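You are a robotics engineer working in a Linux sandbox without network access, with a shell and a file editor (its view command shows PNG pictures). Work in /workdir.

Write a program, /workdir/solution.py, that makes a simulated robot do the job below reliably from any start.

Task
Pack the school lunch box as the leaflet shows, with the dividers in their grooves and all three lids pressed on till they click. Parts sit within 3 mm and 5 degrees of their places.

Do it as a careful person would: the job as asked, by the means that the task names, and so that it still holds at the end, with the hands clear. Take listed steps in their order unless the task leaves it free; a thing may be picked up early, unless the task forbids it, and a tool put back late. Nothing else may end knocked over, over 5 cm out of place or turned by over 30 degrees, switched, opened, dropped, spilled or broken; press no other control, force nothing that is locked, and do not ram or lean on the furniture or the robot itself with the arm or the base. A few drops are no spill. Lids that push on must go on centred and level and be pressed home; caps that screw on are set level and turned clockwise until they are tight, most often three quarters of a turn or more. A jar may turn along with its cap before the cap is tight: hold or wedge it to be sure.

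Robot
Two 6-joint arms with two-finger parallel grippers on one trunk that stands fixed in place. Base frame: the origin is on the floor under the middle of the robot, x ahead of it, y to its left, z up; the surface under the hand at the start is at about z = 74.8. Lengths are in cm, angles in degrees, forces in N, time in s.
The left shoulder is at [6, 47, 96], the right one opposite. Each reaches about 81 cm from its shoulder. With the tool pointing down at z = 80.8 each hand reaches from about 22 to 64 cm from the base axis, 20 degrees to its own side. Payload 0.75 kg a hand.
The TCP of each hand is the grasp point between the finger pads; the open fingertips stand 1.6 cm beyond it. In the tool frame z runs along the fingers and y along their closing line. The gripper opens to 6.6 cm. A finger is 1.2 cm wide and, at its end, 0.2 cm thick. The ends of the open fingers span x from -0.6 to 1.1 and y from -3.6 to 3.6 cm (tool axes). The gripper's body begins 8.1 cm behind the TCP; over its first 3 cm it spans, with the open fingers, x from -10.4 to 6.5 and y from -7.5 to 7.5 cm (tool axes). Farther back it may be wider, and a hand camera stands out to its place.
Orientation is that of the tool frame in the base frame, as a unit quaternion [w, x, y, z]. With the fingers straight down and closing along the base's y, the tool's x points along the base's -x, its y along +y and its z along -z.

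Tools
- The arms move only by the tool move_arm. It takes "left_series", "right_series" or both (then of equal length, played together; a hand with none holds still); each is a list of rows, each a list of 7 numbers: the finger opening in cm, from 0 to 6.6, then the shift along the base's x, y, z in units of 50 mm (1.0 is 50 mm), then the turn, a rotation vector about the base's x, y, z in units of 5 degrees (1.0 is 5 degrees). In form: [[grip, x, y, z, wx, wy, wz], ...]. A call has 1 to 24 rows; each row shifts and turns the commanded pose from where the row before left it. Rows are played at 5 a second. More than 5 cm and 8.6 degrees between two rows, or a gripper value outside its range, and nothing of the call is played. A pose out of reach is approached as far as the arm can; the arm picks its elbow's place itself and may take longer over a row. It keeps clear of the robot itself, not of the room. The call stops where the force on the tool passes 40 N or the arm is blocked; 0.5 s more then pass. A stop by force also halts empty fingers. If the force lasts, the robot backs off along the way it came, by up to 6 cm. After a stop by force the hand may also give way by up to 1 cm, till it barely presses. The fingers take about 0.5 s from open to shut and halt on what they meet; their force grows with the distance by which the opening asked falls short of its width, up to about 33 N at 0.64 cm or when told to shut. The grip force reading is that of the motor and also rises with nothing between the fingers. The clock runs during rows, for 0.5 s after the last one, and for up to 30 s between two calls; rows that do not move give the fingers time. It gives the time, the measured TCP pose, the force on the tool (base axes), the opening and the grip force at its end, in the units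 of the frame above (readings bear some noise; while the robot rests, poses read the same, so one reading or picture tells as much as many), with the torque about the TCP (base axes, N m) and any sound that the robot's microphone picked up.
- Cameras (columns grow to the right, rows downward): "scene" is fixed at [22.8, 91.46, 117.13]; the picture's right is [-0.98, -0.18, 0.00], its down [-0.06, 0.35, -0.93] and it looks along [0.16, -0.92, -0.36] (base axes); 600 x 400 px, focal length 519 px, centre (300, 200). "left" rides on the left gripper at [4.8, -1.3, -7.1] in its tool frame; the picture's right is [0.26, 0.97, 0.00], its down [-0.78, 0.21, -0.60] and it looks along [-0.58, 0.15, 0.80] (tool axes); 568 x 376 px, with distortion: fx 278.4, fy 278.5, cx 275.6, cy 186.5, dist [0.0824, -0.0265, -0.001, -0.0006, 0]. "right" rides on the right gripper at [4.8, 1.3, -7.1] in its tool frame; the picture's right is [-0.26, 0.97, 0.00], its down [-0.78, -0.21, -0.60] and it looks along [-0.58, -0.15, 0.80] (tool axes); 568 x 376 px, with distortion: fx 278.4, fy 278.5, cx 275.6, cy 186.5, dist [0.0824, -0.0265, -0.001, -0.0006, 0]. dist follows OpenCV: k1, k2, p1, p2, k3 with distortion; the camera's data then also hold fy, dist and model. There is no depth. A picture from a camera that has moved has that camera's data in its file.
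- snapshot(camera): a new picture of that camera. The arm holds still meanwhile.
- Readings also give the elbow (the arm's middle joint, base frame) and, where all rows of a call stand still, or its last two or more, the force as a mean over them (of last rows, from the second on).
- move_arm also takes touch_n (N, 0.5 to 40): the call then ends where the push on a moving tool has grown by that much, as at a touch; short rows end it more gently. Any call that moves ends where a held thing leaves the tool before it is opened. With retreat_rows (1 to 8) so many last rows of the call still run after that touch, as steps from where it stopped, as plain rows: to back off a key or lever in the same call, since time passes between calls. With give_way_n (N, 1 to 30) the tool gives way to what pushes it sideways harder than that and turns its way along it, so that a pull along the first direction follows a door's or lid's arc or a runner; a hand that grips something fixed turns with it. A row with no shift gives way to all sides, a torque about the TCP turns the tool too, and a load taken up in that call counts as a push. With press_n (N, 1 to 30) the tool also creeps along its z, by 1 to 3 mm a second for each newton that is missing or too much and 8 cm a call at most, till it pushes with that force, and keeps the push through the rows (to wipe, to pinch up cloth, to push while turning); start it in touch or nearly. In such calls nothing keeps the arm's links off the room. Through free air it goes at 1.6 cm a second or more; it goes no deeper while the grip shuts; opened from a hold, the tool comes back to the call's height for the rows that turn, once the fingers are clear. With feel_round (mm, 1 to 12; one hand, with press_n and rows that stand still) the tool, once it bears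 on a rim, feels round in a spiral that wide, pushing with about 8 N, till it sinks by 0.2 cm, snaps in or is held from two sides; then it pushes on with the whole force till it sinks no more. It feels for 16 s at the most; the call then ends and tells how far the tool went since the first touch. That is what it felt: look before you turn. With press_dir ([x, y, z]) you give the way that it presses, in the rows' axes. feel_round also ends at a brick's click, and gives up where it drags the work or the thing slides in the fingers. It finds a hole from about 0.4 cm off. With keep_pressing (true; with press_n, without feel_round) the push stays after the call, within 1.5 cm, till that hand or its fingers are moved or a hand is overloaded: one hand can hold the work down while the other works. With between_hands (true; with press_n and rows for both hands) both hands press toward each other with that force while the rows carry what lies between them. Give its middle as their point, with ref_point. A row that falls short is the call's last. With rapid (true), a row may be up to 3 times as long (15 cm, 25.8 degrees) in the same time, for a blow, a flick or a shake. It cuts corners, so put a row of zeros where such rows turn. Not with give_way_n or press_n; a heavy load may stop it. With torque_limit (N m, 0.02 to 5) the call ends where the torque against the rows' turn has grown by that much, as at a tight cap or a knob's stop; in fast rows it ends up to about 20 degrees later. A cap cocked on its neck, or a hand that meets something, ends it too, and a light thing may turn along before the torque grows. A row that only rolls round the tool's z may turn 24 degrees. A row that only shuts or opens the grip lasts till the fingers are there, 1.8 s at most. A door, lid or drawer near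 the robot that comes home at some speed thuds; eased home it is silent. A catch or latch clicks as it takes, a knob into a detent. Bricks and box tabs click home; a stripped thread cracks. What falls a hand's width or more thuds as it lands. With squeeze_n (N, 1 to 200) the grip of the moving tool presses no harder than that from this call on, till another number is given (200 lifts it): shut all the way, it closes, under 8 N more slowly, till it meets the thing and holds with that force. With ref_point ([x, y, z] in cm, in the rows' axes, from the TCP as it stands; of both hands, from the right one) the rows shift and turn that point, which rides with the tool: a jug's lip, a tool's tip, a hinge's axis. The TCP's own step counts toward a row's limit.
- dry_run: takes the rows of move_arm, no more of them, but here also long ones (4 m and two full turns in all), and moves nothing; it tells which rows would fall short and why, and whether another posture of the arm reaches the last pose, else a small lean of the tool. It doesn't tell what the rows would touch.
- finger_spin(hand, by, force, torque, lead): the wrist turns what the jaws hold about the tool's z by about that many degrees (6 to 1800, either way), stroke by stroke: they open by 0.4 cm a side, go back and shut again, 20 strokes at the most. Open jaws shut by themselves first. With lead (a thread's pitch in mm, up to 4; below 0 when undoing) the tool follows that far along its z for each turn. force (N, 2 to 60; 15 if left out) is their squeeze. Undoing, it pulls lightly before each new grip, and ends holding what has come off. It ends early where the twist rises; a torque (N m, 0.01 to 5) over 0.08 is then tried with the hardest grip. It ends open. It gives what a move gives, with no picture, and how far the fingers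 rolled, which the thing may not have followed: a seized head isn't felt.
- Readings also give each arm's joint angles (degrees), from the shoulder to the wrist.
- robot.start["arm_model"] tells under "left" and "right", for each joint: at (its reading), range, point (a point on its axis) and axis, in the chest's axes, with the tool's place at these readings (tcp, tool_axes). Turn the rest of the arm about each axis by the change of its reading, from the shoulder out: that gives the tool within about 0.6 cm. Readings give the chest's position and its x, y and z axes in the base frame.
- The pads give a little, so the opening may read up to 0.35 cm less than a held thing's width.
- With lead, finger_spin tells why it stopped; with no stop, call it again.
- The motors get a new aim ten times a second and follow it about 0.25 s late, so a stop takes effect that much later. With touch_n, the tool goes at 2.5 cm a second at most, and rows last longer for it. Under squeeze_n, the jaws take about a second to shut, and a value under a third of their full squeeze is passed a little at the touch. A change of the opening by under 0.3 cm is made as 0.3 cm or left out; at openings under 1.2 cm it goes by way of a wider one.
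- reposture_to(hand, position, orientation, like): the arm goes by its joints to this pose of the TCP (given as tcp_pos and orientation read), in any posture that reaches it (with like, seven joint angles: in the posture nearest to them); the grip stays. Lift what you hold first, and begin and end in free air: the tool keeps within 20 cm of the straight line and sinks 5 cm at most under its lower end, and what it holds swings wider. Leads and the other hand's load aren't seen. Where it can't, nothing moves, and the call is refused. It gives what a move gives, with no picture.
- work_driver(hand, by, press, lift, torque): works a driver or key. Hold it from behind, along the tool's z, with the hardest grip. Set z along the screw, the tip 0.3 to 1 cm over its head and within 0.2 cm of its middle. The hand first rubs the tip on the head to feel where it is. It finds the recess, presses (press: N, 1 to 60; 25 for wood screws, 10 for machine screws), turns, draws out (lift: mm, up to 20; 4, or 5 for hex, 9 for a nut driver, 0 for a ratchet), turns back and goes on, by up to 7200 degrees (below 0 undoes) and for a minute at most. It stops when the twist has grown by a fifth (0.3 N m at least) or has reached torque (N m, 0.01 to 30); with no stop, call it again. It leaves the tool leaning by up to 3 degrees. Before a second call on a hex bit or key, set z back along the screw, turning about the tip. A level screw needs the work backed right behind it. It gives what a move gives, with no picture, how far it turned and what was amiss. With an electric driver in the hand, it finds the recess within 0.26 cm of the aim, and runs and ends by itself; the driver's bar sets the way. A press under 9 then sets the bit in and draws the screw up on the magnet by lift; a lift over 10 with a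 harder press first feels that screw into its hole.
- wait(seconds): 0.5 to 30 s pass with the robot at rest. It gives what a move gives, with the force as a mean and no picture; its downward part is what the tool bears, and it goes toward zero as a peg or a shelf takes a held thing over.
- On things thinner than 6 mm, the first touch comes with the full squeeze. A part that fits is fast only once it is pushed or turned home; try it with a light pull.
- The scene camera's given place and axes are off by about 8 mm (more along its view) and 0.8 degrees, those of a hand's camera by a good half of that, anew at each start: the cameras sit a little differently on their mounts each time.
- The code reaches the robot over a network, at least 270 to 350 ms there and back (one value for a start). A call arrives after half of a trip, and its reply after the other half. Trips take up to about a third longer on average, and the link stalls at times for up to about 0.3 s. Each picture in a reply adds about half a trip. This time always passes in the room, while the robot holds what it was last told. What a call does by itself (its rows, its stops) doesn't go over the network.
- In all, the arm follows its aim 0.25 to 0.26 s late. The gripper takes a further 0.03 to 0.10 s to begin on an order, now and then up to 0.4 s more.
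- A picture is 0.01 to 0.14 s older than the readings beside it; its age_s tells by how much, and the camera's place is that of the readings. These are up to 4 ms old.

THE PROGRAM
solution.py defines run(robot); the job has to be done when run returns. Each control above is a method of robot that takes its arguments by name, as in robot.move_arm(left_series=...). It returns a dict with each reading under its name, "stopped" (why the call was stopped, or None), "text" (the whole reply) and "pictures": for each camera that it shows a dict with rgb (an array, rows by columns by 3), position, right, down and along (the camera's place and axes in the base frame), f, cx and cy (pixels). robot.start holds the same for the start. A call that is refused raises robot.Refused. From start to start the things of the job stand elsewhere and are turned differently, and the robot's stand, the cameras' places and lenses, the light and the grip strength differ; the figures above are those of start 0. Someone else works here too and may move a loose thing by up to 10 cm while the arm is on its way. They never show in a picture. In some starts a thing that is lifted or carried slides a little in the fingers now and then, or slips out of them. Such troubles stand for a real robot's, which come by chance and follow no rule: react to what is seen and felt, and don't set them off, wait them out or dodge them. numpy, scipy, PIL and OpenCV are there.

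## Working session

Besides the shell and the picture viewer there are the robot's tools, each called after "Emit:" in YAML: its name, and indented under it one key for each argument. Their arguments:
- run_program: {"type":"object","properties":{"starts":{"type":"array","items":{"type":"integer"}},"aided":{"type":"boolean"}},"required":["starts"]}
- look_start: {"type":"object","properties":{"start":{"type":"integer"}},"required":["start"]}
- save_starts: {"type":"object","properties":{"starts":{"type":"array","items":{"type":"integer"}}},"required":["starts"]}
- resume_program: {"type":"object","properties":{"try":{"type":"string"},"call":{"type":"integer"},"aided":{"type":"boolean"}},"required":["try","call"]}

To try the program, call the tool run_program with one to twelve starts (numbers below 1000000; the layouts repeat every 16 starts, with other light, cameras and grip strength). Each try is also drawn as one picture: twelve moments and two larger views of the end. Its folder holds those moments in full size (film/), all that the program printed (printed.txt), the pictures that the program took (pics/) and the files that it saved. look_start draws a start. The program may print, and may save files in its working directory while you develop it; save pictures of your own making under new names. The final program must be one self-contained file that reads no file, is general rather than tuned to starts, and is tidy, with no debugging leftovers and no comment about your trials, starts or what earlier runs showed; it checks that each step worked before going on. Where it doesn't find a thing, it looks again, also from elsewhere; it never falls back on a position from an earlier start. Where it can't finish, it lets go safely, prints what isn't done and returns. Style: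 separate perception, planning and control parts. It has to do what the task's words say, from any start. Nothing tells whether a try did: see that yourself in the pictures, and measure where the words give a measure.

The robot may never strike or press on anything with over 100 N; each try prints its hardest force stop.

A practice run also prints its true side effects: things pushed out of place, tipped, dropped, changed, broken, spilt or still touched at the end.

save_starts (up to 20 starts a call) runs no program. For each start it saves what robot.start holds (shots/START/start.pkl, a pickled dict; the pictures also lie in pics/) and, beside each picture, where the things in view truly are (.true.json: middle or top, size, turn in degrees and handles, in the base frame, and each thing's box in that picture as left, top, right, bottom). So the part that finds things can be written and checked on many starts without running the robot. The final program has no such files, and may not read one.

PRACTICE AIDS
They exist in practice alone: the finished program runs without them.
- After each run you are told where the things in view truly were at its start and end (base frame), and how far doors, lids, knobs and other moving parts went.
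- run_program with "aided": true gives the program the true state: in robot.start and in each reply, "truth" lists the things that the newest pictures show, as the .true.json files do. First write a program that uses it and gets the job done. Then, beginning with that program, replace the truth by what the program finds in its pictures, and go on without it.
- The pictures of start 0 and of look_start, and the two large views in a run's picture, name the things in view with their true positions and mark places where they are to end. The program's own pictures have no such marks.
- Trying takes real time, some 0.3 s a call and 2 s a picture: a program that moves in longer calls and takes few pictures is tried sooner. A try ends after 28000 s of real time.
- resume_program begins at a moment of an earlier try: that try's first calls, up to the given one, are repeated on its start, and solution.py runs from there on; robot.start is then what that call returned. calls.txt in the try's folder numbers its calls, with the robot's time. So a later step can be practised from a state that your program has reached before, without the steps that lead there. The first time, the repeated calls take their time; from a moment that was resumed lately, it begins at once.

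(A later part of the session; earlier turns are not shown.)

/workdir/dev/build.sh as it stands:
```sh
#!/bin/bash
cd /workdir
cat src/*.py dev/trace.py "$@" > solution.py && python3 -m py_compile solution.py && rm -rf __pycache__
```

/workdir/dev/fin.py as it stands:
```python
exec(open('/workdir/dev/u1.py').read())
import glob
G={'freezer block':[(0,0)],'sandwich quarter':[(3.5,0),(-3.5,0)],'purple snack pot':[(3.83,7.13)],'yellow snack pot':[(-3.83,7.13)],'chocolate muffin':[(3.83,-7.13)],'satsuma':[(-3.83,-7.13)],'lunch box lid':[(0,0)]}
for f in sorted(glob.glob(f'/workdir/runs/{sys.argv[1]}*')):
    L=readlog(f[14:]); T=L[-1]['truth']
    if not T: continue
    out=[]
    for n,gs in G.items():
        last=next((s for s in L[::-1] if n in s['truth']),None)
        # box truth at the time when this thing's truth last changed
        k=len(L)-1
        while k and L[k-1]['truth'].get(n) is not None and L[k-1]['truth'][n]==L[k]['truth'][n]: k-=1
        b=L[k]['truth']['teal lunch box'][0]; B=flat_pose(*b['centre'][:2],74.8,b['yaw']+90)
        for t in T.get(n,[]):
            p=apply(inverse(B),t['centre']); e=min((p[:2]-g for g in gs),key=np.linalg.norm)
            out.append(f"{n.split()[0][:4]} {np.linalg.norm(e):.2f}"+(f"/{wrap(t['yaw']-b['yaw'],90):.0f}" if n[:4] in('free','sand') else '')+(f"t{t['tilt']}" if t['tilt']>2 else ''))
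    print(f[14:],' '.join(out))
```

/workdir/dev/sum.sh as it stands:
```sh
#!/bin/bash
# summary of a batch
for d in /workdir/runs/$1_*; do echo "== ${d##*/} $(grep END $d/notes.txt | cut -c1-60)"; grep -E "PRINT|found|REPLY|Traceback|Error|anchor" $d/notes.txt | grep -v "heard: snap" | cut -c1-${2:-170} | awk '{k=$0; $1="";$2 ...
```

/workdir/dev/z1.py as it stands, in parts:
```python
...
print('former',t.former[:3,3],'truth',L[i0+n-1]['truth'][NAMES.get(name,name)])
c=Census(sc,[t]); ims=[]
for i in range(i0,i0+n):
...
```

```bash
cd /workdir; cat dev/rb.py; sed -e 's/c=Census(sc,\[t\])/c=Census(sc,[t],len(sys.argv)>5)/' dev/z1.py > dev/z2.py; timeout 500 python dev/z2.py 027_start177 114 14 "freezer block" P 2>&1 | cut -c1-260
```

```text
exec(open('/workdir/dev/u1.py').read())
import re
class R:
    start=pickle.load(open('/workdir/shots/0/start.pkl','rb')); Refused=KeyError
def rebuild(run,i):
    L=load(run); s=L[i]
    job=Job(R); sc=job.scene
    for t,(n,P,k) in zip(sc.things,s['things']): t.kind,t.local,t.sightings=KINDS[n],P,k
    for m,P in zip(sc.mats,s['mats']): m.local,m.sightings=P,1
    sc.near_edge,sc.far_edge=map(float,re.findall(r'mats True edges (\S+) (\S+)',open(f'/workdir/runs/{run}/notes.txt').read())[-1])
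    for t in sc.parts:
        if t.sightings and (np.abs(apply(inverse(sc.box.pose),t.place)[:2])<(8,11)).all() and t.place[2]<80: t.parent,t.local=sc.box,inverse(sc.box.pose)@t.local
    for k,(T,o) in s['tools'].items(): sc.hands[k].flange.readings=joints_for(k,T); sc.hands[k].opening=o
    job.tray=sc.mats[0]
    return job,sc,L
former [40.95 -9.27 76.  ] truth [{'name': 'freezer block', 'centre': [39.3, -9.2, 79.6], 'size': [5.4, 13.6, 1.6], 'yaw': -120.0, 'tilt': 25, 'foot_top_z': [76.0, 83.1]}]
114 False 0.5s []
115 False 0.7s [(False, np.float64(12.0), np.float64(0.85), 2, [40.6, -8.9, 78.9], 150, 26), (False, np.float64(12.0), np.float64(0.82), 2, [40.7, -8.9, 78.8], 150, 26), (False, np.float64(12.0), np.float64(0.68), 2, [39.8, -8.4, 78.3], 150, 26)]
116 True 0.8s [(False, np.float64(12.0), np.float64(0.89), 3, [40.5, -8.9, 79.1], 150, 25), (False, np.float64(12.0), np.float64(0.88), 3, [40.5, -8.9, 79.1], 150, 24), (False, np.float64(12.0), np.float64(0.86), 3, [40.6, -8.9, 78.9], 150, 25)]
```

```bash
cd /workdir; awk 'length>120{print FILENAME": "FNR}' src/*.py; python dev/unused.py; cat dev/stub.py | head -30; bash dev/build.sh; wc -l solution.py
```

```text
def run
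undefined set()
exec(open('/workdir/dev/an.py').read())
import re,ast,time
NAMES={'lunch box':'teal lunch box','sandwich':'sandwich quarter','purple pot':'purple snack pot','yellow pot':'yellow snack pot','muffin':'chocolate muffin','box lid':'lunch box lid'}
def layouts():
    out={}
    for l in open('/workdir/truths.txt'):
        m=re.match(r'== start (\d+)',l)
        if m: cur=out[int(m[1])]=[]; continue
        m=re.match(r'\s+(.*?)\s+(\[.*?\]) (\[.*?\]) (\S+) (\S+)',l)
        if m: cur.append((m[1],ast.literal_eval(m[2]),ast.literal_eval(m[3]),float(m[4]),float(m[5])))
    return out
class R: 
    start=pickle.load(open('/workdir/shots/0/start.pkl','rb')); Refused=KeyError
def make(n,lay):
    job=Job(R); sc=job.scene; lay=list(lay)
    b=[t for t in lay if t[0]=='teal lunch box'][0]; bx,by=b[1][:2]
    for m,name,dy in zip(sc.mats,('white draining board','grey snack board'),(30,-30)):
        t=[t for t in lay if t[0]==name]
        m.local=flat_pose(*t[0][1][:2],TABLE,t[0][3]+90) if t else flat_pose(bx,by+dy,TABLE); m.sightings=1
        if not t and dy>0:
            l=[t for t in lay if t[0]=='lunch box lid']
            if l: m.local=flat_pose(*l[0][1][:2],TABLE,wrap(l[0][3]+90,180))@flat_pose(-5.2,0,0)
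    sc.near_edge=bx-19.7; sc.far_edge=bx+17.5
    for th in sc.things:
        t=[t for t in lay if t[0]==NAMES.get(th.kind.name,th.kind.name)]
        if not t: print('  missing',th.kind.name); continue
        t=t[0]; lay.remove(t); yaw=t[3]+(0 if th.kind is BOX_LID else 90)
        if th.kind is LONG_DIVIDER: yaw=t[3]-90
        P=flat_pose(*t[1][:2],t[1][2]-t[2][2]/2,yaw)
        if t[4]>3:
3292 solution.py
```

Emit:
run_program:
  starts: [161,177,178,179,180,181,182,183,184,185]
  aided: true

```text
start 161: the program ran to its end; ended at 2654 s after 1211 calls; force stops 0; side effects: none; picture: runs/029_start161/film.png
truly, at the start (base frame, cm): teal lunch box middle [46.2, 13.8, 77.1], turned -90.0 degrees; long divider middle [34.7, 48.8, 78.0], turned 0.0 degrees; short divider middle [34.4, 34.6, 78.0], turned 0.0 degrees; long divider middle [39.0, 48.8, 78.0], turned 0.0 degrees; short divider middle [38.7, 34.6, 78.0], turned 0.0 degrees; freezer block middle [56.5, -10.6, 76.8], turned 0.0 degrees; sandwich quarter middle [31.6, -3.4, 77.4], turned -43.0 degrees; sandwich quarter middle [30.5, -31.3, 77.1], turned 174.0 degrees; purple snack pot middle [48.0, -6.6, 78.5], turned -90.0 degrees; yellow snack pot middle [48.0, -16.4, 78.5], turned -90.0 degrees; satsuma middle [40.6, -12.1, 78.0], turned -90.0 degrees; chocolate muffin middle [32.3, -16.7, 78.3], turned -159.0 degrees; purple pot lid middle [56.6, -26.2, 76.6], turned -90.0 degrees; yellow pot lid middle [48.1, -26.2, 76.6], turned -90.0 degrees; lunch box lid middle [51.4, 43.8, 78.5], turned -90.0 degrees; grey snack board middle [45.2, -16.4, 75.4], turned -90.0 degrees
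truly, at the end (base frame, cm): teal lunch box middle [37.9, 16.8, 77.1], turned -90.0 degrees; long divider middle [37.9, 20.6, 77.2], turned 90.0 degrees; short divider middle [37.9, 23.9, 77.2], turned 0.0 degrees; long divider middle [38.0, 12.9, 77.2], turned -90.0 degrees; short divider middle [38.0, 9.7, 77.2], turned 1.0 degrees; freezer block middle [38.0, 16.9, 76.0], turned 91.0 degrees; sandwich quarter middle [41.4, 16.7, 78.2], turned 91.0 degrees; sandwich quarter middle [34.4, 16.6, 78.2], turned -89.0 degrees; purple snack pot middle [41.7, 23.9, 77.7], turned -134.0 degrees; yellow snack pot middle [34.0, 23.8, 77.7], turned -43.0 degrees; satsuma middle [34.3, 9.7, 77.2], turned -44.0 degrees; chocolate muffin middle [41.8, 9.9, 77.5], turned 156.0 degrees; purple pot lid middle [41.7, 23.9, 80.2], turned -44.0 degrees; yellow pot lid middle [34.0, 23.8, 80.2], turned -72.0 degrees; lunch box lid middle [37.9, 16.8, 81.1], turned -90.0 degrees; white draining board middle [46.4, 43.8, 76.0], turned -90.0 degrees
The lunch box is packed and closed.

start 177: the program ran to its end; ended at 2480 s after 1090 calls; force stops 0; side effects: none; picture: runs/029_start177/film.png
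truly, at the start (base frame, cm): teal lunch box middle [46.2, 13.8, 77.1], turned -90.0 degrees; long divider middle [34.7, 48.8, 78.0], turned 0.0 degrees; short divider middle [34.4, 34.6, 78.0], turned 0.0 degrees; long divider middle [39.0, 48.8, 78.0], turned 0.0 degrees; short divider middle [38.7, 34.6, 78.0], turned 0.0 degrees; freezer block middle [56.5, -10.6, 76.8], turned 0.0 degrees; sandwich quarter middle [31.6, -3.4, 77.4], turned -43.0 degrees; sandwich quarter middle [30.5, -31.3, 77.1], turned 174.0 degrees; purple snack pot middle [48.0, -6.6, 78.5], turned -90.0 degrees; yellow snack pot middle [48.0, -16.4, 78.5], turned -90.0 degrees; satsuma middle [40.6, -12.1, 78.0], turned -90.0 degrees; chocolate muffin middle [32.3, -16.7, 78.3], turned -159.0 degrees; purple pot lid middle [56.6, -26.2, 76.6], turned -90.0 degrees; yellow pot lid middle [48.1, -26.2, 76.6], turned -90.0 degrees; lunch box lid middle [51.4, 43.8, 78.5], turned -90.0 degrees; white draining board middle [46.2, 43.8, 76.0], turned -90.0 degrees
truly, at the end (base frame, cm): teal lunch box middle [37.2, 16.7, 77.1], turned -90.0 degrees; long divider middle [37.1, 12.9, 77.2], turned -90.0 degrees; short divider middle [37.2, 23.9, 77.2], turned -1.0 degrees; long divider middle [37.1, 20.6, 77.2], turned 90.0 degrees; short divider middle [37.1, 9.6, 77.2], turned 1.0 degrees; freezer block middle [37.1, 16.7, 76.0], turned 91.0 degrees; sandwich quarter middle [40.6, 16.7, 78.2], turned 90.0 degrees; sandwich quarter middle [33.8, 16.8, 78.2], turned -89.0 degrees; purple snack pot middle [41.0, 23.8, 77.7], turned -133.0 degrees; yellow snack pot middle [33.4, 23.8, 77.7], turned -38.0 degrees; satsuma middle [33.4, 9.7, 77.2], turned -46.0 degrees; chocolate muffin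 middle [41.0, 9.7, 77.5], turned -113.0 degrees; purple pot lid middle [41.0, 23.8, 80.2], turned 1.0 degrees; yellow pot lid middle [33.4, 23.8, 80.2], turned -90.0 degrees; lunch box lid middle [37.2, 16.7, 81.1], turned -90.0 degrees; white draining board middle [46.4, 43.8, 76.0], turned -90.0 degrees
The lunch box is packed and closed.

start 178: the program ran to its end; ended at 2231 s after 977 calls; force stops 0; side effects: none; picture: runs/029_start178/film.png
truly, at the start (base frame, cm): teal lunch box middle [51.2, 3.8, 77.1], turned -90.0 degrees; long divider middle [39.2, 40.6, 78.0], turned -2.0 degrees; short divider middle [38.6, 26.4, 78.0], turned -2.0 degrees; long divider middle [43.5, 40.4, 78.0], turned -2.0 degrees; short divider middle [42.9, 26.3, 78.0], turned -2.0 degrees; freezer block middle [62.5, -20.4, 76.8], turned 0.0 degrees; sandwich quarter middle [38.6, -23.9, 77.4], turned -31.0 degrees; sandwich quarter middle [37.8, -36.7, 77.4], turned -94.0 degrees; purple snack pot middle [54.0, -16.4, 78.5], turned -90.0 degrees; yellow snack pot middle [54.0, -26.2, 78.5], turned -90.0 degrees; satsuma middle [36.7, 4.9, 76.8], turned 58.0 degrees; chocolate muffin middle [38.6, -15.1, 78.3], turned 20.0 degrees; purple pot lid middle [62.5, -36.0, 76.6], turned -90.0 degrees; yellow pot lid middle [54.0, -36.0, 76.6], turned -90.0 degrees; lunch box lid middle [55.8, 35.1, 78.5], turned -92.0 degrees; grey snack board middle [51.2, -26.2, 75.4], turned -90.0 degrees
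truly, at the end (base frame, cm): teal lunch box middle [42.8, 0.6, 77.1], turned -89.0 degrees; long divider middle [42.9, -3.3, 77.2], turned -89.0 degrees; short divider middle [42.7, 7.7, 77.2], turned 1.0 degrees; long divider middle [42.7, 4.4, 77.2], turned 91.0 degrees; short divider middle [42.9, -6.6, 77.2], turned 1.0 degrees; freezer block middle [42.7, 0.7, 76.0], turned -89.0 degrees; sandwich quarter middle [46.3, 0.7, 78.2], turned -89.0 degrees; sandwich quarter middle [39.3, 0.6, 78.2], turned 91.0 degrees; purple snack pot middle [46.6, 7.7, 77.7], turned -12.0 degrees; satsuma middle [39.2, -6.7, 77.2], turned 31.0 degrees; chocolate muffin middle [46.7, -6.5, 77.5], turned 24.0 degrees; purple pot lid middle [46.6, 7.7, 80.2], turned -13.0 degrees; yellow pot lid middle [39.0, 7.6, 80.2], turned -12.0 degrees; lunch box lid middle [42.8, 0.6, 81.1], turned -89.0 degrees; white draining board middle [50.5, 35.3, 76.0], turned -91.0 degrees; grey snack board middle [51.2, -26.2, 75.4], turned -90.0 degrees
The lunch box is packed and closed.

start 179: the program ran to its end; ended at 2299 s after 1018 calls; force stops 0; side effects: none; picture: runs/029_start179/film.png
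truly, at the start (base frame, cm): teal lunch box middle [46.2, 3.8, 77.1], turned -90.0 degrees; long divider middle [34.1, 39.1, 78.0], turned -2.0 degrees; short divider middle [33.5, 24.9, 78.0], turned -2.0 degrees; long divider middle [38.4, 39.0, 78.0], turned -2.0 degrees; short divider middle [37.8, 24.8, 78.0], turned -2.0 degrees; freezer block middle [57.5, -20.4, 76.8], turned 0.0 degrees; sandwich quarter middle [35.2, -15.7, 77.4], turned -90.0 degrees; sandwich quarter middle [31.4, -41.3, 76.9], turned -99.0 degrees; purple snack pot middle [31.1, 2.3, 77.3], turned -95.0 degrees; yellow snack pot middle [49.0, -26.2, 78.5], turned -90.0 degrees; satsuma middle [41.6, -21.9, 78.0], turned -90.0 degrees; chocolate muffin middle [33.5, -23.6, 78.3], turned -140.0 degrees; purple pot lid middle [57.5, -36.0, 76.6], turned -90.0 degrees; yellow pot lid middle [49.0, -36.0, 76.6], turned -90.0 degrees; lunch box lid middle [50.7, 33.7, 78.5], turned -92.0 degrees; grey snack board middle [46.2, -26.2, 75.4], turned -90.0 degrees
truly, at the end (base frame, cm): teal lunch box middle [37.6, 1.3, 77.1], turned -89.0 degrees; long divider middle [37.7, -2.6, 77.2], turned -89.0 degrees; short divider middle [37.6, 8.4, 77.2], turned 1.0 degrees; long divider middle [37.6, 5.2, 77.2], turned 91.0 degrees; short divider middle [37.7, -5.8, 77.2], turned 1.0 degrees; freezer block middle [37.7, 1.3, 76.0], turned -89.0 degrees; sandwich quarter middle [41.2, 1.3, 78.2], turned -89.0 degrees; sandwich quarter middle [34.3, 1.2, 78.2], turned -89.0 degrees; purple snack pot middle [41.4, 8.5, 77.7], turned -80.0 degrees; yellow snack pot middle [33.8, 8.4, 77.7], turned -27.0 degrees; satsuma middle [34.0, -5.8, 77.2], turned -74.0 degrees; chocolate muffin middle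 [41.5, -5.8, 77.5], turned -138.0 degrees; purple pot lid middle [41.4, 8.5, 80.2], turned 1.0 degrees; yellow pot lid middle [33.8, 8.4, 80.2], turned 1.0 degrees; lunch box lid middle [37.6, 1.3, 81.1], turned -89.0 degrees; white draining board middle [45.6, 33.8, 76.0], turned -91.0 degrees
The lunch box is packed and closed.

start 180: the program ran to its end; ended at 2040 s after 869 calls; force stops 0; side effects: none; picture: runs/029_start180/film.png
truly, at the start (base frame, cm): teal lunch box middle [46.2, 3.8, 77.1], turned -90.0 degrees; long divider middle [34.1, 40.5, 78.0], turned 1.0 degrees; short divider middle [34.2, 26.3, 78.0], turned 1.0 degrees; long divider middle [38.4, 40.6, 78.0], turned 1.0 degrees; short divider middle [38.5, 26.4, 78.0], turned 1.0 degrees; freezer block middle [57.5, -20.4, 76.8], turned 0.0 degrees; sandwich quarter middle [35.2, -15.7, 77.4], turned -90.0 degrees; sandwich quarter middle [35.2, -36.7, 77.4], turned -90.0 degrees; purple snack pot middle [49.0, -16.4, 78.5], turned -90.0 degrees; yellow snack pot middle [49.0, -26.2, 78.5], turned -90.0 degrees; satsuma middle [32.8, -26.1, 78.0], turned 17.0 degrees; chocolate muffin middle [32.7, -7.7, 77.1], turned 171.0 degrees; purple pot lid middle [57.5, -36.0, 76.6], turned -90.0 degrees; yellow pot lid middle [49.0, -36.0, 76.6], turned -90.0 degrees; lunch box lid middle [51.0, 35.9, 78.5], turned -89.0 degrees; grey snack board middle [46.2, -26.2, 75.4], turned -90.0 degrees
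truly, at the end (base frame, cm): teal lunch box middle [37.6, 0.9, 77.1], turned -89.0 degrees; long divider middle [37.7, -2.9, 77.2], turned -89.0 degrees; short divider middle [37.5, 8.1, 77.2], turned 2.0 degrees; long divider middle [37.6, 4.8, 77.2], turned 91.0 degrees; short divider middle [37.8, -6.2, 77.2], turned 2.0 degrees; freezer block middle [37.5, 1.0, 76.0], turned -89.0 degrees; sandwich quarter middle [41.0, 1.0, 78.2], turned -89.0 degrees; sandwich quarter middle [34.1, 0.9, 78.2], turned -89.0 degrees; purple snack pot middle [41.3, 8.3, 77.7], turned -87.0 degrees; satsuma middle [34.0, -6.3, 77.2], turned 37.0 degrees; chocolate muffin middle [41.6, -6.0, 77.5], turned 171.0 degrees; purple pot lid middle [41.3, 8.3, 80.2], turned 1.0 degrees; yellow pot lid middle [33.6, 7.9, 80.2], turned 2.0 degrees; lunch box lid middle [37.6, 1.0, 81.2], turned -89.0 degrees; white draining board middle [45.8, 35.8, 76.0], turned -89.0 degrees; grey snack board middle [46.2, -26.2, 75.4], turned -90.0 degrees
The lunch box is packed and closed.

start 181: the program ran to its end; ended at 2809 s after 1192 calls; force stops 12, the hardest at 44 N; side effects: none; picture: runs/029_start181/film.png
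truly, at the start (base frame, cm): teal lunch box middle [46.2, 3.8, 77.1], turned -90.0 degrees; long divider middle [34.7, 38.8, 78.0], turned 0.0 degrees; short divider middle [34.4, 24.6, 78.0], turned 0.0 degrees; long divider middle [39.0, 38.8, 78.0], turned 0.0 degrees; short divider middle [38.7, 24.6, 78.0], turned 0.0 degrees; freezer block middle [56.2, -20.8, 76.8], turned 3.0 degrees; sandwich quarter middle [31.0, -14.8, 77.4], turned -8.0 degrees; sandwich quarter middle [34.7, -38.1, 77.4], turned -87.0 degrees; purple snack pot middle [47.6, -17.2, 78.5], turned -87.0 degrees; yellow snack pot middle [48.0, -27.0, 78.5], turned -87.0 degrees; satsuma middle [28.7, -30.5, 77.0], turned 156.0 degrees; chocolate muffin middle [40.8, -31.6, 78.3], turned -87.0 degrees; purple pot lid middle [56.9, -36.4, 76.6], turned -87.0 degrees; yellow pot lid middle [48.4, -36.8, 76.6], turned -87.0 degrees; lunch box lid middle [51.4, 33.8, 78.5], turned -90.0 degrees; grey snack board middle [45.2, -27.1, 75.4], turned -87.0 degrees
truly, at the end (base frame, cm): teal lunch box middle [37.6, 4.1, 77.1], turned -84.0 degrees; long divider middle [37.1, 7.9, 77.2], turned 96.0 degrees; short divider middle [36.8, 11.2, 77.2], turned 5.0 degrees; long divider middle [37.9, 0.3, 77.2], turned -84.0 degrees; short divider middle [38.3, -3.0, 77.2], turned 6.0 degrees; freezer block middle [37.7, 4.0, 76.0], turned -85.0 degrees; sandwich quarter middle [41.0, 4.4, 78.2], turned -84.0 degrees; sandwich quarter middle [34.1, 3.7, 78.2], turned 96.0 degrees; purple snack pot middle [39.6, 12.1, 77.7], turned 107.0 degrees; yellow snack pot middle [32.9, 10.7, 77.7], turned -80.0 degrees; satsuma middle [28.7, -30.5, 77.0], turned 156.0 degrees; chocolate muffin middle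 [40.8, -31.6, 78.3], turned -87.0 degrees; purple pot lid middle [39.3, 12.3, 80.1], turned 34.0 degrees; yellow pot lid middle [48.4, -36.8, 76.6], turned -87.0 degrees; lunch box lid middle [51.4, 33.8, 78.5], turned -90.0 degrees; white draining board middle [46.2, 33.8, 76.0], turned -90.0 degrees
Giving up: the purple pot lid can't be put in its place.
Not done: purple pot lid, yellow pot lid, muffin, satsuma, box lid.

start 182: the program ran to its end; ended at 2133 s after 915 calls; force stops 0; side effects: none; picture: runs/029_start182/film.png
truly, at the start (base frame, cm): teal lunch box middle [46.2, 3.8, 77.1], turned -90.0 degrees; long divider middle [33.8, 41.2, 78.0], turned 3.0 degrees; short divider middle [34.2, 27.0, 78.0], turned 3.0 degrees; long divider middle [38.1, 41.4, 78.0], turned 3.0 degrees; short divider middle [38.5, 27.2, 78.0], turned 3.0 degrees; freezer block middle [57.5, -20.4, 76.8], turned 0.0 degrees; sandwich quarter middle [33.4, -12.9, 77.4], turned 52.0 degrees; sandwich quarter middle [32.7, -39.5, 77.4], turned 34.0 degrees; purple snack pot middle [49.0, -16.4, 78.5], turned -90.0 degrees; yellow snack pot middle [49.0, -26.2, 78.5], turned -90.0 degrees; satsuma middle [33.7, -23.9, 78.0], turned -122.0 degrees; chocolate muffin middle [41.6, -30.5, 78.3], turned -90.0 degrees; purple pot lid middle [57.5, -36.0, 76.6], turned -90.0 degrees; yellow pot lid middle [49.0, -36.0, 76.6], turned -90.0 degrees; lunch box lid middle [50.8, 37.0, 78.5], turned -87.0 degrees; grey snack board middle [46.2, -26.2, 75.4], turned -90.0 degrees
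truly, at the end (base frame, cm): teal lunch box middle [37.3, 2.2, 77.1], turned -87.0 degrees; long divider middle [37.5, -1.7, 77.2], turned -87.0 degrees; short divider middle [37.0, 9.4, 77.2], turned 3.0 degrees; long divider middle [37.2, 6.1, 77.2], turned 93.0 degrees; short divider middle [37.6, -4.9, 77.2], turned 2.0 degrees; freezer block middle [37.2, 2.2, 76.0], turned -87.0 degrees; sandwich quarter middle [40.8, 2.3, 78.2], turned 94.0 degrees; sandwich quarter middle [33.8, 1.9, 78.2], turned -87.0 degrees; purple snack pot middle [40.8, 9.5, 77.7], turned -88.0 degrees; satsuma middle [33.8, -5.2, 77.2], turned -120.0 degrees; chocolate muffin middle [41.5, -4.8, 77.5], turned -68.0 degrees; purple pot lid middle [40.8, 9.5, 80.2], turned 2.0 degrees; yellow pot lid middle [33.1, 9.1, 80.2], turned 2.0 degrees; lunch box lid middle [37.3, 2.2, 81.1], turned -87.0 degrees; white draining board middle [45.6, 36.8, 76.0], turned -87.0 degrees; grey snack board middle [46.2, -26.2, 75.4], turned -90.0 degrees
The lunch box is packed and closed.

start 183: the program ran to its end; ended at 1807 s after 755 calls; force stops 0; side effects: none; picture: runs/029_start183/film.png
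truly, at the start (base frame, cm): teal lunch box middle [46.2, 3.8, 77.1], turned -90.0 degrees; long divider middle [34.7, 38.8, 78.0], turned 0.0 degrees; short divider middle [34.4, 24.6, 78.0], turned 0.0 degrees; long divider middle [39.0, 38.8, 78.0], turned 0.0 degrees; short divider middle [38.7, 24.6, 78.0], turned 0.0 degrees; freezer block middle [56.8, -21.2, 76.8], turned -1.0 degrees; sandwich quarter middle [32.4, -6.5, 76.2], turned -47.0 degrees; sandwich quarter middle [29.4, -37.5, 77.0], turned 179.0 degrees; purple snack pot middle [48.4, -17.1, 78.5], turned -91.0 degrees; yellow snack pot middle [48.3, -26.9, 78.5], turned -91.0 degrees; satsuma middle [31.6, -26.7, 78.0], turned -85.0 degrees; chocolate muffin middle [40.8, -31.1, 78.3], turned -91.0 degrees; purple pot lid middle [56.6, -36.8, 76.6], turned -91.0 degrees; yellow pot lid middle [48.1, -36.7, 76.6], turned -91.0 degrees; lunch box lid middle [51.4, 33.8, 78.5], turned -90.0 degrees; white draining board middle [46.2, 33.8, 76.0], turned -90.0 degrees
truly, at the end (base frame, cm): teal lunch box middle [37.2, 0.4, 77.1], turned -89.0 degrees; long divider middle [37.2, -3.5, 77.2], turned -90.0 degrees; short divider middle [37.1, 7.6, 77.2], turned 1.0 degrees; long divider middle [37.2, 4.3, 77.2], turned 91.0 degrees; short divider middle [37.3, -6.7, 77.2], turned 1.0 degrees; freezer block middle [37.2, 0.4, 76.0], turned -89.0 degrees; sandwich quarter middle [40.7, 0.5, 78.2], turned -89.0 degrees; sandwich quarter middle [33.7, 0.4, 78.2], turned -89.0 degrees; purple snack pot middle [41.0, 7.6, 77.7], turned -91.0 degrees; yellow snack pot middle [33.3, 7.4, 77.7], turned -89.0 degrees; satsuma middle [33.5, -6.8, 77.2], turned -82.0 degrees; chocolate muffin middle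 [41.1, -6.7, 77.5], turned -61.0 degrees; purple pot lid middle [41.0, 7.6, 80.2], turned -1.0 degrees; yellow pot lid middle [33.3, 7.4, 80.2], turned 1.0 degrees; lunch box lid middle [37.2, 0.4, 81.1], turned -89.0 degrees; white draining board middle [46.1, 33.8, 76.0], turned -90.0 degrees
The lunch box is packed and closed.

start 184: the program ran to its end; ended at 1928 s after 834 calls; force stops 0; side effects: none; picture: runs/029_start184/film.png
truly, at the start (base frame, cm): teal lunch box middle [46.2, 3.8, 77.1], turned -90.0 degrees; long divider middle [34.7, 38.8, 78.0], turned 0.0 degrees; short divider middle [34.4, 24.6, 78.0], turned 0.0 degrees; long divider middle [39.0, 38.8, 78.0], turned 0.0 degrees; short divider middle [38.7, 24.6, 78.0], turned 0.0 degrees; freezer block middle [57.5, -20.4, 76.8], turned 0.0 degrees; sandwich quarter middle [35.2, -15.7, 77.4], turned -90.0 degrees; sandwich quarter middle [30.2, -40.2, 77.0], turned 4.0 degrees; purple snack pot middle [30.4, -1.8, 77.3], turned 75.0 degrees; yellow snack pot middle [49.0, -26.2, 78.5], turned -90.0 degrees; satsuma middle [41.6, -21.9, 78.0], turned -90.0 degrees; chocolate muffin middle [41.6, -30.5, 78.3], turned -90.0 degrees; purple pot lid middle [57.5, -36.0, 76.6], turned -90.0 degrees; yellow pot lid middle [32.5, -25.0, 76.6], turned 17.0 degrees; lunch box lid middle [51.4, 33.8, 78.5], turned -90.0 degrees; grey snack board middle [46.2, -26.2, 75.4], turned -90.0 degrees
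truly, at the end (base frame, cm): teal lunch box middle [37.6, 2.0, 77.1], turned -88.0 degrees; long divider middle [37.5, 5.9, 77.2], turned 92.0 degrees; short divider middle [37.4, 9.2, 77.2], turned 2.0 degrees; long divider middle [37.8, -1.8, 77.2], turned -88.0 degrees; short divider middle [37.9, -5.1, 77.2], turned 2.0 degrees; freezer block middle [37.5, 2.0, 76.0], turned -89.0 degrees; sandwich quarter middle [41.1, 2.1, 78.2], turned -88.0 degrees; sandwich quarter middle [34.1, 1.9, 78.2], turned 92.0 degrees; purple snack pot middle [41.2, 9.1, 77.7], turned 92.0 degrees; satsuma middle [34.1, -5.2, 77.2], turned -74.0 degrees; chocolate muffin middle [41.6, -5.0, 77.5], turned -73.0 degrees; purple pot lid middle [41.2, 9.2, 80.3], turned 2.0 degrees; yellow pot lid middle [33.7, 9.0, 80.2], turned -11.0 degrees; lunch box lid middle [37.6, 2.0, 81.1], turned -88.0 degrees; white draining board middle [46.3, 33.8, 76.0], turned -90.0 degrees; grey snack board middle [46.2, -26.2, 75.4], turned -90.0 degrees
The lunch box is packed and closed.

start 185: the program ran to its end; ended at 1928 s after 819 calls; force stops 0; side effects: none; picture: runs/029_start185/film.png
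truly, at the start (base frame, cm): teal lunch box middle [46.2, -6.2, 77.1], turned -90.0 degrees; long divider middle [34.3, 30.8, 78.0], turned -1.0 degrees; short divider middle [33.8, 16.7, 78.0], turned -1.0 degrees; long divider middle [38.6, 30.8, 78.0], turned -1.0 degrees; short divider middle [38.1, 16.6, 78.0], turned -1.0 degrees; freezer block middle [57.5, -30.4, 76.8], turned 0.0 degrees; sandwich quarter middle [31.7, -18.5, 76.2], turned -126.0 degrees; sandwich quarter middle [33.1, -48.3, 77.4], turned -120.0 degrees; purple snack pot middle [29.4, -38.6, 77.9], turned 74.0 degrees; yellow snack pot middle [49.0, -36.2, 78.5], turned -90.0 degrees; satsuma middle [33.3, -30.9, 78.0], turned -174.0 degrees; chocolate muffin middle [41.6, -40.5, 78.3], turned -90.0 degrees; purple pot lid middle [57.5, -46.0, 76.6], turned -90.0 degrees; yellow pot lid middle [49.0, -46.0, 76.6], turned -90.0 degrees; lunch box lid middle [50.9, 25.6, 78.5], turned -91.0 degrees; grey snack board middle [46.2, -36.2, 75.4], turned -90.0 degrees
truly, at the end (base frame, cm): teal lunch box middle [37.0, -0.7, 77.1], turned -90.0 degrees; long divider middle [37.0, 3.1, 77.2], turned 90.0 degrees; short divider middle [37.0, 6.5, 77.2], turned -1.0 degrees; long divider middle [36.9, -4.6, 77.2], turned -90.0 degrees; short divider middle [36.9, -7.8, 77.2], turned 0.0 degrees; freezer block middle [36.9, -0.7, 76.0], turned -90.0 degrees; sandwich quarter middle [40.4, -0.7, 78.2], turned -90.0 degrees; sandwich quarter middle [33.5, -0.7, 78.2], turned -90.0 degrees; purple snack pot middle [40.8, 6.4, 77.7], turned -16.0 degrees; satsuma middle [33.2, -7.8, 77.2], turned -158.0 degrees; chocolate muffin middle [40.7, -7.9, 77.5], turned -47.0 degrees; purple pot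 lid middle [40.8, 6.4, 80.2], turned -70.0 degrees; yellow pot lid middle [33.2, 6.4, 80.2], turned -75.0 degrees; lunch box lid middle [37.0, -0.7, 81.1], turned -90.0 degrees; grey snack board middle [46.2, -36.2, 75.4], turned -90.0 degrees; white draining board middle [45.7, 25.7, 76.0], turned -91.0 degrees
The lunch box is packed and closed.
```

```bash
cd /workdir; cp backup/final_k.py solution.py; bash dev/sum.sh 029 150 10; python dev/fin.py 029 2>&1 | cut -c1-200
```

```text
== 029_start161  839  2654 END real 2487 cpu 195 pictures 372 MB 206
  27   159 found 23 []
 839  2654 PRINT The lunch box is packed and closed.
== 029_start177  740  2479 END real 2323 cpu 235 pictures 350 MB 259
  44   298 found 38 []
 740  2479 PRINT The lunch box is packed and closed.
== 029_start178  664  2231 END real 2091 cpu 172 pictures 313 MB 201
  30   187 found 26 []
  54   259 PRINT Going on after a mishap: the lunch box isn't where it should be.
  62   286 found 35 []
 664  2231 PRINT The lunch box is packed and closed.
== 029_start179  683  2299 END real 2130 cpu 149 pictures 335 MB 197
  24   140 found 20 []
  35   186 found 25 []
 683  2299 PRINT The lunch box is packed and closed.
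== 029_start180  589  2040 END real 1922 cpu 155 pictures 280 MB 194
  23   126 found 19 []
 234   834 found 125 []
 589  2040 PRINT The lunch box is packed and closed.
== 029_start181  835  2809 END real 2486 cpu 186 pictures 357 MB 224
  23   136 found 19 []
 273   994  REPLY stopped in row 5 (right hand): the held thing left the tool; the commanded pose is now the measured one
 273   994  anchor
 274   995 PRINT Going on after a mishap: the purple pot slipped out of the fingers.
 283  1039 found 160 [('purple pot', 4, '[-0.2  -0.2   0.15]', 12, 180)]
 286  1050 PRINT Going on after a mishap: the purple pot isn't where it should be.
 291  1073 found 166 [('purple pot', 3, '[-0.14 -0.03  0.08]', 12, 180)]
 294  1083 PRINT Going on after a mishap: the purple pot isn't where it should be.
 299  1106 found 172 [('purple pot', 4, '[-0.09 -0.08 -0.04]', 12, 180)]
 385  1457 found 227 [('purple pot', 4, '[-0.05  0.06 -0.27]', 0, 180)]
== 029_start182  620  2133 END real 2004 cpu 143 pictures 295 MB 197
  23   132 found 19 []
 576  1989 PRINT Going on after a mishap: the box lid isn't where it should be.
 581  2007 found 282 []
 620  2133 PRINT The lunch box is packed and closed.
== 029_start183  505  1807 END real 1690 cpu 112 pictures 250 MB 192
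  24   143 found 20 []
 505  1807 PRINT The lunch box is packed and closed.
== 029_start184  569  1928 END real 1814 cpu 132 pictures 265 MB 198
  24   146 found 21 []
 569  1928 PRINT The lunch box is packed and closed.
== 029_start185  550  1928 END real 1811 cpu 145 pictures 269 MB 208
  26   167 found 23 []
 316  1144 PRINT Going on after a mishap: the purple pot lid isn't where it should be.
 320  1162 found 176 []
 550  1928 PRINT The lunch box is packed and closed.
029_start161 free 0.14/1 sand 0.10/1 sand 0.20/1 purp 0.04 yell 0.15 choc 0.24 sats 0.23 lunc 0.00
029_start177 free 0.00/1 sand 0.00/0 sand 0.22/1 purp 0.08 yell 0.04 choc 0.15 sats 0.18 lunc 0.00
029_start178 free 0.14/0 sand 0.04/0 sand 0.06/0 purp 0.13 yell 0.17 choc 0.07 sats 0.15 lunc 0.00
029_start179 free 0.10/0 sand 0.12/0 sand 0.20/0 purp 0.10 yell 0.16 choc 0.07 sats 0.14 lunc 0.00
029_start180 free 0.14/0 sand 0.11/0 sand 0.06/0 purp 0.20 yell 0.08 choc 0.17 sats 0.11 lunc 0.10
029_start181 free 0.10/-1 sand 0.10/0 sand 0.04/0 purp 1.23t180 yell 0.17 choc 29.74 sats 30.42t22 lunc 30.45
029_start182 free 0.10/0 sand 0.08/1 sand 0.12/0 purp 0.05 yell 0.02 choc 0.08 sats 0.09 lunc 0.00
029_start183 free 0.00/0 sand 0.04/0 sand 0.06/0 purp 0.10 yell 0.08 choc 0.07 sats 0.01 lunc 0.00
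029_start184 free 0.10/-1 sand 0.02/0 sand 0.02/0 purp 0.16 yell 0.18 choc 0.08 sats 0.10 lunc 0.00
029_start185 free 0.10/0 sand 0.10/0 sand 0.00/0 purp 0.04 yell 0.04 choc 0.15 sats 0.04 lunc 0.00
```

```bash
cd /workdir; grep -n "" runs/029_start181/notes.txt | awk -F: '$1>=1' | sed -n '/take purple pot </,$p' | head -75 | cut -c1-200; sed -n 1,135p src/e_things.py
```

```text
164: 263   964 take purple pot <right c4.1 at[-0.36  0.  ] y0 l40 t0,60>
165: 271   987    grip right 0 -> 5.41 9.0
166: 272   990    go right err [-0.15 -0.11 -0.37] [2.0, 4.0, -3.4]
167: 272   990    #152 r purple pot True 136/143 v1.07 true [  9.3  -20.34   5.3 ] foot 2.8 y-88 t0 est [  9.   -20.44   5.24] y-4.1 t0.7
168: 272   990 set_down right goal[3.83 7.13 0.33] 4.869999999999999
169: 273   994  REPLY stopped in row 5 (right hand): the held thing left the tool; the commanded pose is now the measured one
170: 273   994  anchor
171: 274   995 !! set_down Trouble('the purple pot slipped out of the fingers')
172: 274   995 PRINT Going on after a mishap: the purple pot slipped out of the fingers.
173: 274   995 look_for [purple pot] [ 47.55 -17.    82.96]
174: 283  1039 found 160 [('purple pot', 4, '[-0.2  -0.2   0.15]', 12, 180)]
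175: 283  1039 take purple pot <right c4.0 at[-0.36  0.  ] y0 l40 t90,60>
176: 286  1050    #161 r purple pot False 38/97 v0.69 
177: 286  1050    #161 r freezer block None 40/97 v0.71 
178: 286  1050 !! take Trouble("the purple pot isn't where it should be")
179: 286  1050 PRINT Going on after a mishap: the purple pot isn't where it should be.
180: 286  1050 look_for [purple pot] [ 43.17 -11.1   74.88]
181: 289  1062    #163 r sandwich None 24/38 v0.69 
182: 291  1073 found 166 [('purple pot', 3, '[-0.14 -0.03  0.08]', 12, 180)]
183: 291  1073 take purple pot <right c4.6 at[-0.36  0.  ] y0 l40 t105,60>
184: 294  1083    #167 r purple pot False 35/98 v0.72 
185: 294  1083    #167 r freezer block None 39/101 v0.71 
186: 294  1083 !! take Trouble("the purple pot isn't where it should be")
187: 294  1083 PRINT Going on after a mishap: the purple pot isn't where it should be.
188: 294  1083 look_for [purple pot] [ 43.17 -10.98  74.81]
189: 297  1096    #169 r sandwich False 25/36 v0.65 
190: 297  1096    #169 r yellow pot lid None 10/21 v0.60 
191: 299  1106 found 172 [('purple pot', 4, '[-0.09 -0.08 -0.04]', 12, 180)]
192: 299  1106 take purple pot <right c5.3 at[-0.36  0.  ] y0 l40 t75,60>
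193: 308  1133    grip right 0 -> 4.73 9.2
194: 309  1136    #174 r purple pot False 27/119 v0.87 
195: 309  1136 set_down right goal[3.83 7.13 0.33] 4.869999999999999
196: 313  1151    #175 r purple pot False 34/116 v0.88 
197: 313  1151    #176 l purple pot False 35/56 v1.04 
198: 314  1155    #177 r purple pot False 27/101 v0.75 
199: 314  1155    #178 l purple pot False 27/53 v1.00 
200: 315  1160    #179 r purple pot False 29/105 v0.78 
201: 315  1160    #180 l purple pot None 24/53 v1.00 
202: 315  1160    servo [ 0.02 -0.03  0.06 -0.04  0.04  0.11]
203: 316  1165    #181 r purple pot None 41/53 v0.41 
204: 316  1165    #182 l purple pot False 18/25 v0.48 
205: 317  1170    #183 r purple pot False 41/57 v0.45 
206: 317  1170    #184 l purple pot None 11/24 v0.46 
207: 318  1174    #185 r purple pot None 36/56 v0.44 
208: 318  1174    #186 l purple pot None 12/23 v0.44 
209: 318  1174    servo [ 0.08 -0.01  0.02 -0.02 -0.25  0.19]
210: 319  1178    go right err [0.13 0.13 0.47] [3.4, 3.6, -0.4]
211: 320  1180    go right err [0.12 0.15 0.47] [1.1, 2.1, -0.8]
212: 321  1183    go right err [0.14 0.14 0.46] [5.4, 6.8, 0.1]
213: 322  1185    go right err [-0.02  0.2   0.43] [1.9, 3.7, -0.9]
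214: 322  1185  LETGO purple pot fall 0.00 true [3.77 7.5  3.3 ] foot 0.3 y107 t170 est [3.81 7.31 3.29] y60.0 t0.3
215: 328  1205   #188 l purple pot None 18/35 v0.57 
216: 332  1223 INSPECT purple pot true [3.79 7.7  2.9 ] foot 0.4 y106 t180 est [3.78 7.43 2.83] y60.0 t0.2
217: 332  1223 shift purple pot <left c0.0 at[0.35 0.  ] y0 l5 t-105,-105> goal[3.83 7.13 0.33]
218: 332  1223  take purple pot <left c0.0 at[0.35 0.  ] y0 l5 t-105,-105> 0.15
219: 339  1244     grip left 0 -> 4.52 9.9
220: 342  1251  LETGO purple pot fall 0.00 true [3.65 7.31 2.9 ] foot 0.4 y106 t180 est [3.8  7.15 2.89] y-45.0 t0.1
221: 347  1263    #194 l purple pot None 17/32 v0.53 
222: 351  1281    #196 l purple pot None 19/34 v0.57 
223: 352  1286  INSPECT purple pot true [3.65 7.31 2.9 ] foot 0.4 y106 t180 est [3.82 7.3  2.74] y-45.0 t0.2
224: 352  1286 shift purple pot <left c0.0 at[0.35 0.  ] y0 l5 t0,0> goal[3.83 7.13 0.33]
225: 352  1286  take purple pot <left c0.0 at[0.35 0.  ] y0 l5 t0,0> 0.15
226: 354  1292     #198 l purple pot False 24/38 v0.41 
227: 354  1292  !! take Trouble("the purple pot isn't where it should be")
228: 354  1292 !! shift Trouble("the purple pot isn't where it should be")
229: 354  1292 PRINT Going on after a mishap: the purple pot isn't where it should be.
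230: 354  1292 look_for [purple pot] [40.88 11.2  75.11]
231: 376  1408    #218 l lunch box None 67/107 v0.54 
232: 385  1457 found 227 [('purple pot', 4, '[-0.05  0.06 -0.27]', 0, 180)]
233: 388  1472 INSPECT purple pot true [3.65 7.31 2.9 ] foot 0.4 y106 t180 est [3.68 7.39 2.58] y-5.2 t1.9
234: 388  1472 shift purple pot <left c0.0 at[0.45 0.  ] y0 l-0 t-45,-45> goal[3.83 7.13 0.33]
235: 388  1472  take purple pot <left c0.0 at[0.45 0.  ] y0 l-0 t-45,-45> 0.15
236: 397  1501     grip left 0 -> 4.62 8.5
237: 402  1512  LETGO purple pot fall 0.00 true [3.93 7.08 3.2 ] foot 0.6 y105 t177 est [3.83 7.16 2.93] y-50.2 t0.1
238: 407  1524    #232 l purple pot None 19/33 v0.56 


# =============================================================================
# Perception: what the things and the grippers look like
# =============================================================================
TABLE = 74.8
BOX_FLOOR = 0.33
MAT_HEIGHT = 1.2
MAT_HALF = (14.5, 13.5)
POT_LID_SEAT = 4.47
BOX_LID_SEAT = 3.9

TEAL = Colour((150, 165, 198, 207), (0.12, 0.28), (8, 20), lone=True)
BLUE_TO_GREEN = 1.09  # in the box's teal, under white light
PALE_TEAL = Colour((142, 160, 205, 215), (0.08, 0.18), (8, 20))
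BLUE = Colour((194, 203, 228, 240), (0.15, 0.35), (20, 40))
PURPLE = Colour((232, 248, 300, 325), (0.1, 0.3), (8, 20))
YELLOW = Colour((34, 43, 64, 72), (0.15, 0.35), (25, 50))
GREEN = Colour((56, 64, 105, 130), (0.15, 0.35), (15, 30))
ORANGE = Colour((12, 20, 50, 58), (0.35, 0.65), (40, 110))
CREAM = Colour((15, 28, 66, 80), (-1, 0, 0.35, 0.6), (70, 150))
CRUST = Colour((26, 33, 50, 58), (-1, 0, 0.72, 0.9), (35, 70))
BROWN = Colour((-50, -35, 18, 28), (0.12, 0.3), (0, 5, 130, 230))
WOOD = Colour((8, 16, 38, 46), (0.25, 0.4), (15, 30))
GREY = Colour((-200, -190, 190, 200), (-1, 0, 0.2, 0.38), (10, 25))
BLACK = Colour((-200, -190, 190, 200), (-1, 0, 1, 2), (-1, 0, 70, 130))


def bread(hsv):
    """A soft test for bread, which is cream in the light and brownish in the shade."""
    return np.maximum(CREAM(hsv), CRUST(hsv))


def pale_on_blue(hsv):
    """A soft test for thin marks that are paler than the blue round them."""
    white = hsv[..., 2] * (1 - hsv[..., 1])
    ground = cv2.morphologyEx(white, cv2.MORPH_OPEN, np.ones((9, 9)))
    return np.interp((white - ground) / (ground + 10), [0.1, 0.3], [0, 1]) * BLUE(hsv)


class Kind:
    """A kind of thing. Its frame stands on the middle of its foot; fingers close along its y.

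    It looks the same after a turn by its period, and a round thing has the period 0.
    Its outline counts only above some lowest height."""

    def __init__(self, name, period, looks, body=None, soft=False, lowest=-np.inf):
        self.name, self.period, self.looks, self.soft, self.lowest = name, period, looks, soft, lowest
        self.body = body or [solid for _, solids in looks for solid in solids]
        self.packed = self.upright = self
        self.toppled, self.frame = [], np.eye(4)
        self.wire = np.vstack([solid.wire() for solid in self.body])
        self.height = self.wire[:, 2].max()
        self.radius = np.linalg.norm(self.wire[:, :2], axis=1).max()
        self.foot = self.wire[self.wire[:, 2] < 0.3]

    def once_packed(self, lowest, looks=None):
        """Note what to go by in the box, where low edges lie in shade or against their own colour."""
        self.packed = Kind(self.name, self.period, looks or self.looks, self.body, lowest=lowest)
        return self

    def turned(self, rotation, period, looks=None):
        """The same kind after a rotation, on its new foot. It keeps note of the upright kind and its frame."""
        looks = looks or self.looks
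        points = np.vstack([solid.corners for _, solids in looks for solid in solids]) @ rotation.T
        frame = pose(-np.r_[(points.min(0) + points.max(0))[:2] / 2, points[:, 2].min()], rotation)
        kind = Kind(self.name, period, [(colour, [Solid(apply(frame, solid.corners)) for solid in solids])
                                        for colour, solids in looks])
        kind.upright, kind.frame = self, frame
        return kind

    def may_topple(self, *how):
        self.toppled.append(self.turned(*how))
        return self.toppled[-1]


@functools.lru_cache(maxsize=None)
def squashed(kind, millimetres):
    """A soft kind as it looks between the fingers."""
    scale = np.array([1, min(millimetres / 20 / kind.wire[:, 1].max(), 1), 1])
    return Kind(kind.name, kind.period, [(colour, [Solid(solid.corners * scale) for solid in solids])
                                         for colour, solids in kind.looks])


def oval(radius, half_height, centre, lowest):
    """The profile of an ellipsoid, from a latitude up."""
    angles = np.linspace(lowest, 88, int((90 - lowest) / 12) + 2) * DEG
    return list(zip(radius * np.cos(angles), centre + half_height * np.sin(angles)))


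def pot_kinds(name, colour):
    """A snack pot, its lid, and the two as one."""
    cup = lathe((2.15, 0), (2.3, 0.15), (2.53, 4.0))
    collar = lathe((2.67, 3.95), (2.77, 4.1), (2.56, 4.9), (2.46, 5.0))
    lid, lid_on = [lathe((2.83, z), (2.85, z + 1.09), (2.74, z + 1.2)) for z in (0, POT_LID_SEAT)]
    return (Kind(f"{name} pot", 0, [(colour, [cup, collar])]).once_packed(3.9),
            Kind(f"{name} pot lid", 0, [(colour, [lid])]).once_packed(0.5),
            Kind(f"closed {name} pot", 0, [(colour, [cup, collar, lid_on])]).once_packed(3.9))


BOX = Kind("lunch box", 180, [(TEAL, [Solid(oblong(7.8, 10.8, 4.6, 0.6), oblong(7.8, 10.8, 0.3, 0.6),
                                            oblong(7.6, 10.6, 0, 0.6)), slab(8.2, 11.2, 3.45, 3.75, 0.1)])],
           [block((s * 7.5, s * 7.8), (-10.8, 10.8), (0, 4.6)) for s in (1, -1)]
           + [block((-7.8, 7.8), (s * 10.5, s * 10.8), (0, 4.6)) for s in (1, -1)]
           + [block((s * 7.8, s * 8.2), (-11.2, 11.2), (3.45, 3.75)) for s in (1, -1)]
           + [block((-8.2, 8.2), (s * 10.8, s * 11.2), (3.45, 3.75)) for s in (1, -1)])
MAT = Kind("mat", 180, [(GREY, [slab(*MAT_HALF, 0, MAT_HEIGHT, 1.0, 0.1)])])
PEGS = Kind("pair of pegs", 180, [(GREY, [block((-1.5, 1.5), (-0.6, 0.6), (0, 1.2))])])
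LONG_DIVIDER = Kind("long divider", 360, [(GREEN, [slab(7.45, 0.15, 0, 4.1), block((-0.5, 0.5), (0, 0.65), (0, 3.9))])])
SHORT_DIVIDER = Kind("short divider", 180, [(ORANGE, [slab(3.3, 0.15, 0, 4.1)])])
FREEZER_BLOCK = Kind("freezer block", 180, [(BLUE, [slab(6.8, 2.7, 0, 1.55, 0.5, 0.25)])]).once_packed(0, [
    (pale_on_blue, [block((x - 0.18, x + 0.18), (-2, 2), (1.55, 1.6)) for x in 1.3 * np.arange(-4, 5)]),
    (BLUE, [slab(6.8, 2.7, 1.05, 1.55, 0.5, 0.24)])])
SANDWICH = Kind("sandwich", 180, [(bread, [slab(3.1, 2.6, 0, 2.7, 0.3, 0.1)])], soft=True)
PURPLE_POT, PURPLE_LID, CLOSED_PURPLE_POT = pot_kinds("purple", PURPLE)
YELLOW_POT, YELLOW_LID, CLOSED_YELLOW_POT = pot_kinds("yellow", YELLOW)
MUFFIN = Kind("muffin", 0, [(BROWN, [lathe((1.85, 0), (2.55, 2.8)), lathe((2.4, 2.55), *oval(2.7, 1.7, 2.95, 0))])],
              soft=True).once_packed(2.7, [(BROWN, [lathe((2.4, 2.8), *oval(2.72, 1.7, 3.2, 0))])])
SATSUMA = Kind("satsuma", 0, [(ORANGE, [lathe(*oval(2.7, 2.25, 1.9, -57.5))])],
               soft=True).once_packed(2.0, [(ORANGE, [lathe(*oval(2.7, 2.25, 2.25, -57.5))])])
BOX_LID = Kind("box lid", 180, [(GREEN, [slab(4.0, 0.75, 3.0, 5.0, 0.3, 0.15)]),
                                (PALE_TEAL, [slab(11.15, 8.15, 0, 3.0, 0.15)])]).once_packed(2.0)

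LYING_LONG_DIVIDER = LONG_DIVIDER.may_topple(turn(X * -90), 180, [(GREEN, LONG_DIVIDER.body[:1])])
LYING_SHORT_DIVIDER = SHORT_DIVIDER.may_topple(turn(X * -90), 180)
LYING_CUPS = [kind.may_topple(about_y(tilt), 360) for kind, tilt in [(PURPLE_POT, 83), (YELLOW_POT, 83), (MUFFIN, 74)]]
CROSSWISE_SANDWICH = SANDWICH.turned(about_z(90), 180)

DIVIDERS = (LONG_DIVIDER, SHORT_DIVIDER)
LYING_DIVIDERS = (LYING_LONG_DIVIDER, LYING_SHORT_DIVIDER)
LIDS = (PURPLE_LID, YELLOW_LID, BOX_LID)

FINGERTIP = np.array([0.45, 0.0, 1.6])
```

```bash
cd /workdir; cat dev/strip.py; python dev/strip.py 029_start181 153 165 1 4
```

```text
import sys,glob,os,cv2,numpy as np
run,a,b,step=sys.argv[1],*map(int,sys.argv[2:5]); cols=int(sys.argv[5]) if len(sys.argv)>5 else 6
d=f'/workdir/runs/{run}'; T={int(l.split()[0]):l.split()[1] for l in open(d+'/calls.txt')}
fs=sorted(glob.glob(d+'/pics/*.png'),key=lambda f:int(os.path.basename(f).split('_')[0]))
fs=[f for f in fs if a<=int(os.path.basename(f).split('_')[0])<=b][::step]
w=1500//cols; ims=[]
for f in fs:
    im=cv2.resize(cv2.imread(f),(w,w*376//568),interpolation=cv2.INTER_AREA); im=(255*(im/255.)**.7).astype(np.uint8); n=os.path.basename(f)[:-4]
    cv2.putText(im,f"{n} {T.get(int(n.split('_')[0]),'')}",(3,14),0,.5,(0,255,255),1); ims.append(im)
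while len(ims)%cols: ims.append(np.zeros_like(ims[0]))
cv2.imwrite('/workdir/tmp/strip.png',np.vstack([np.hstack(ims[k:k+cols]) for k in range(0,len(ims),cols)])); print(len(fs))
6
```

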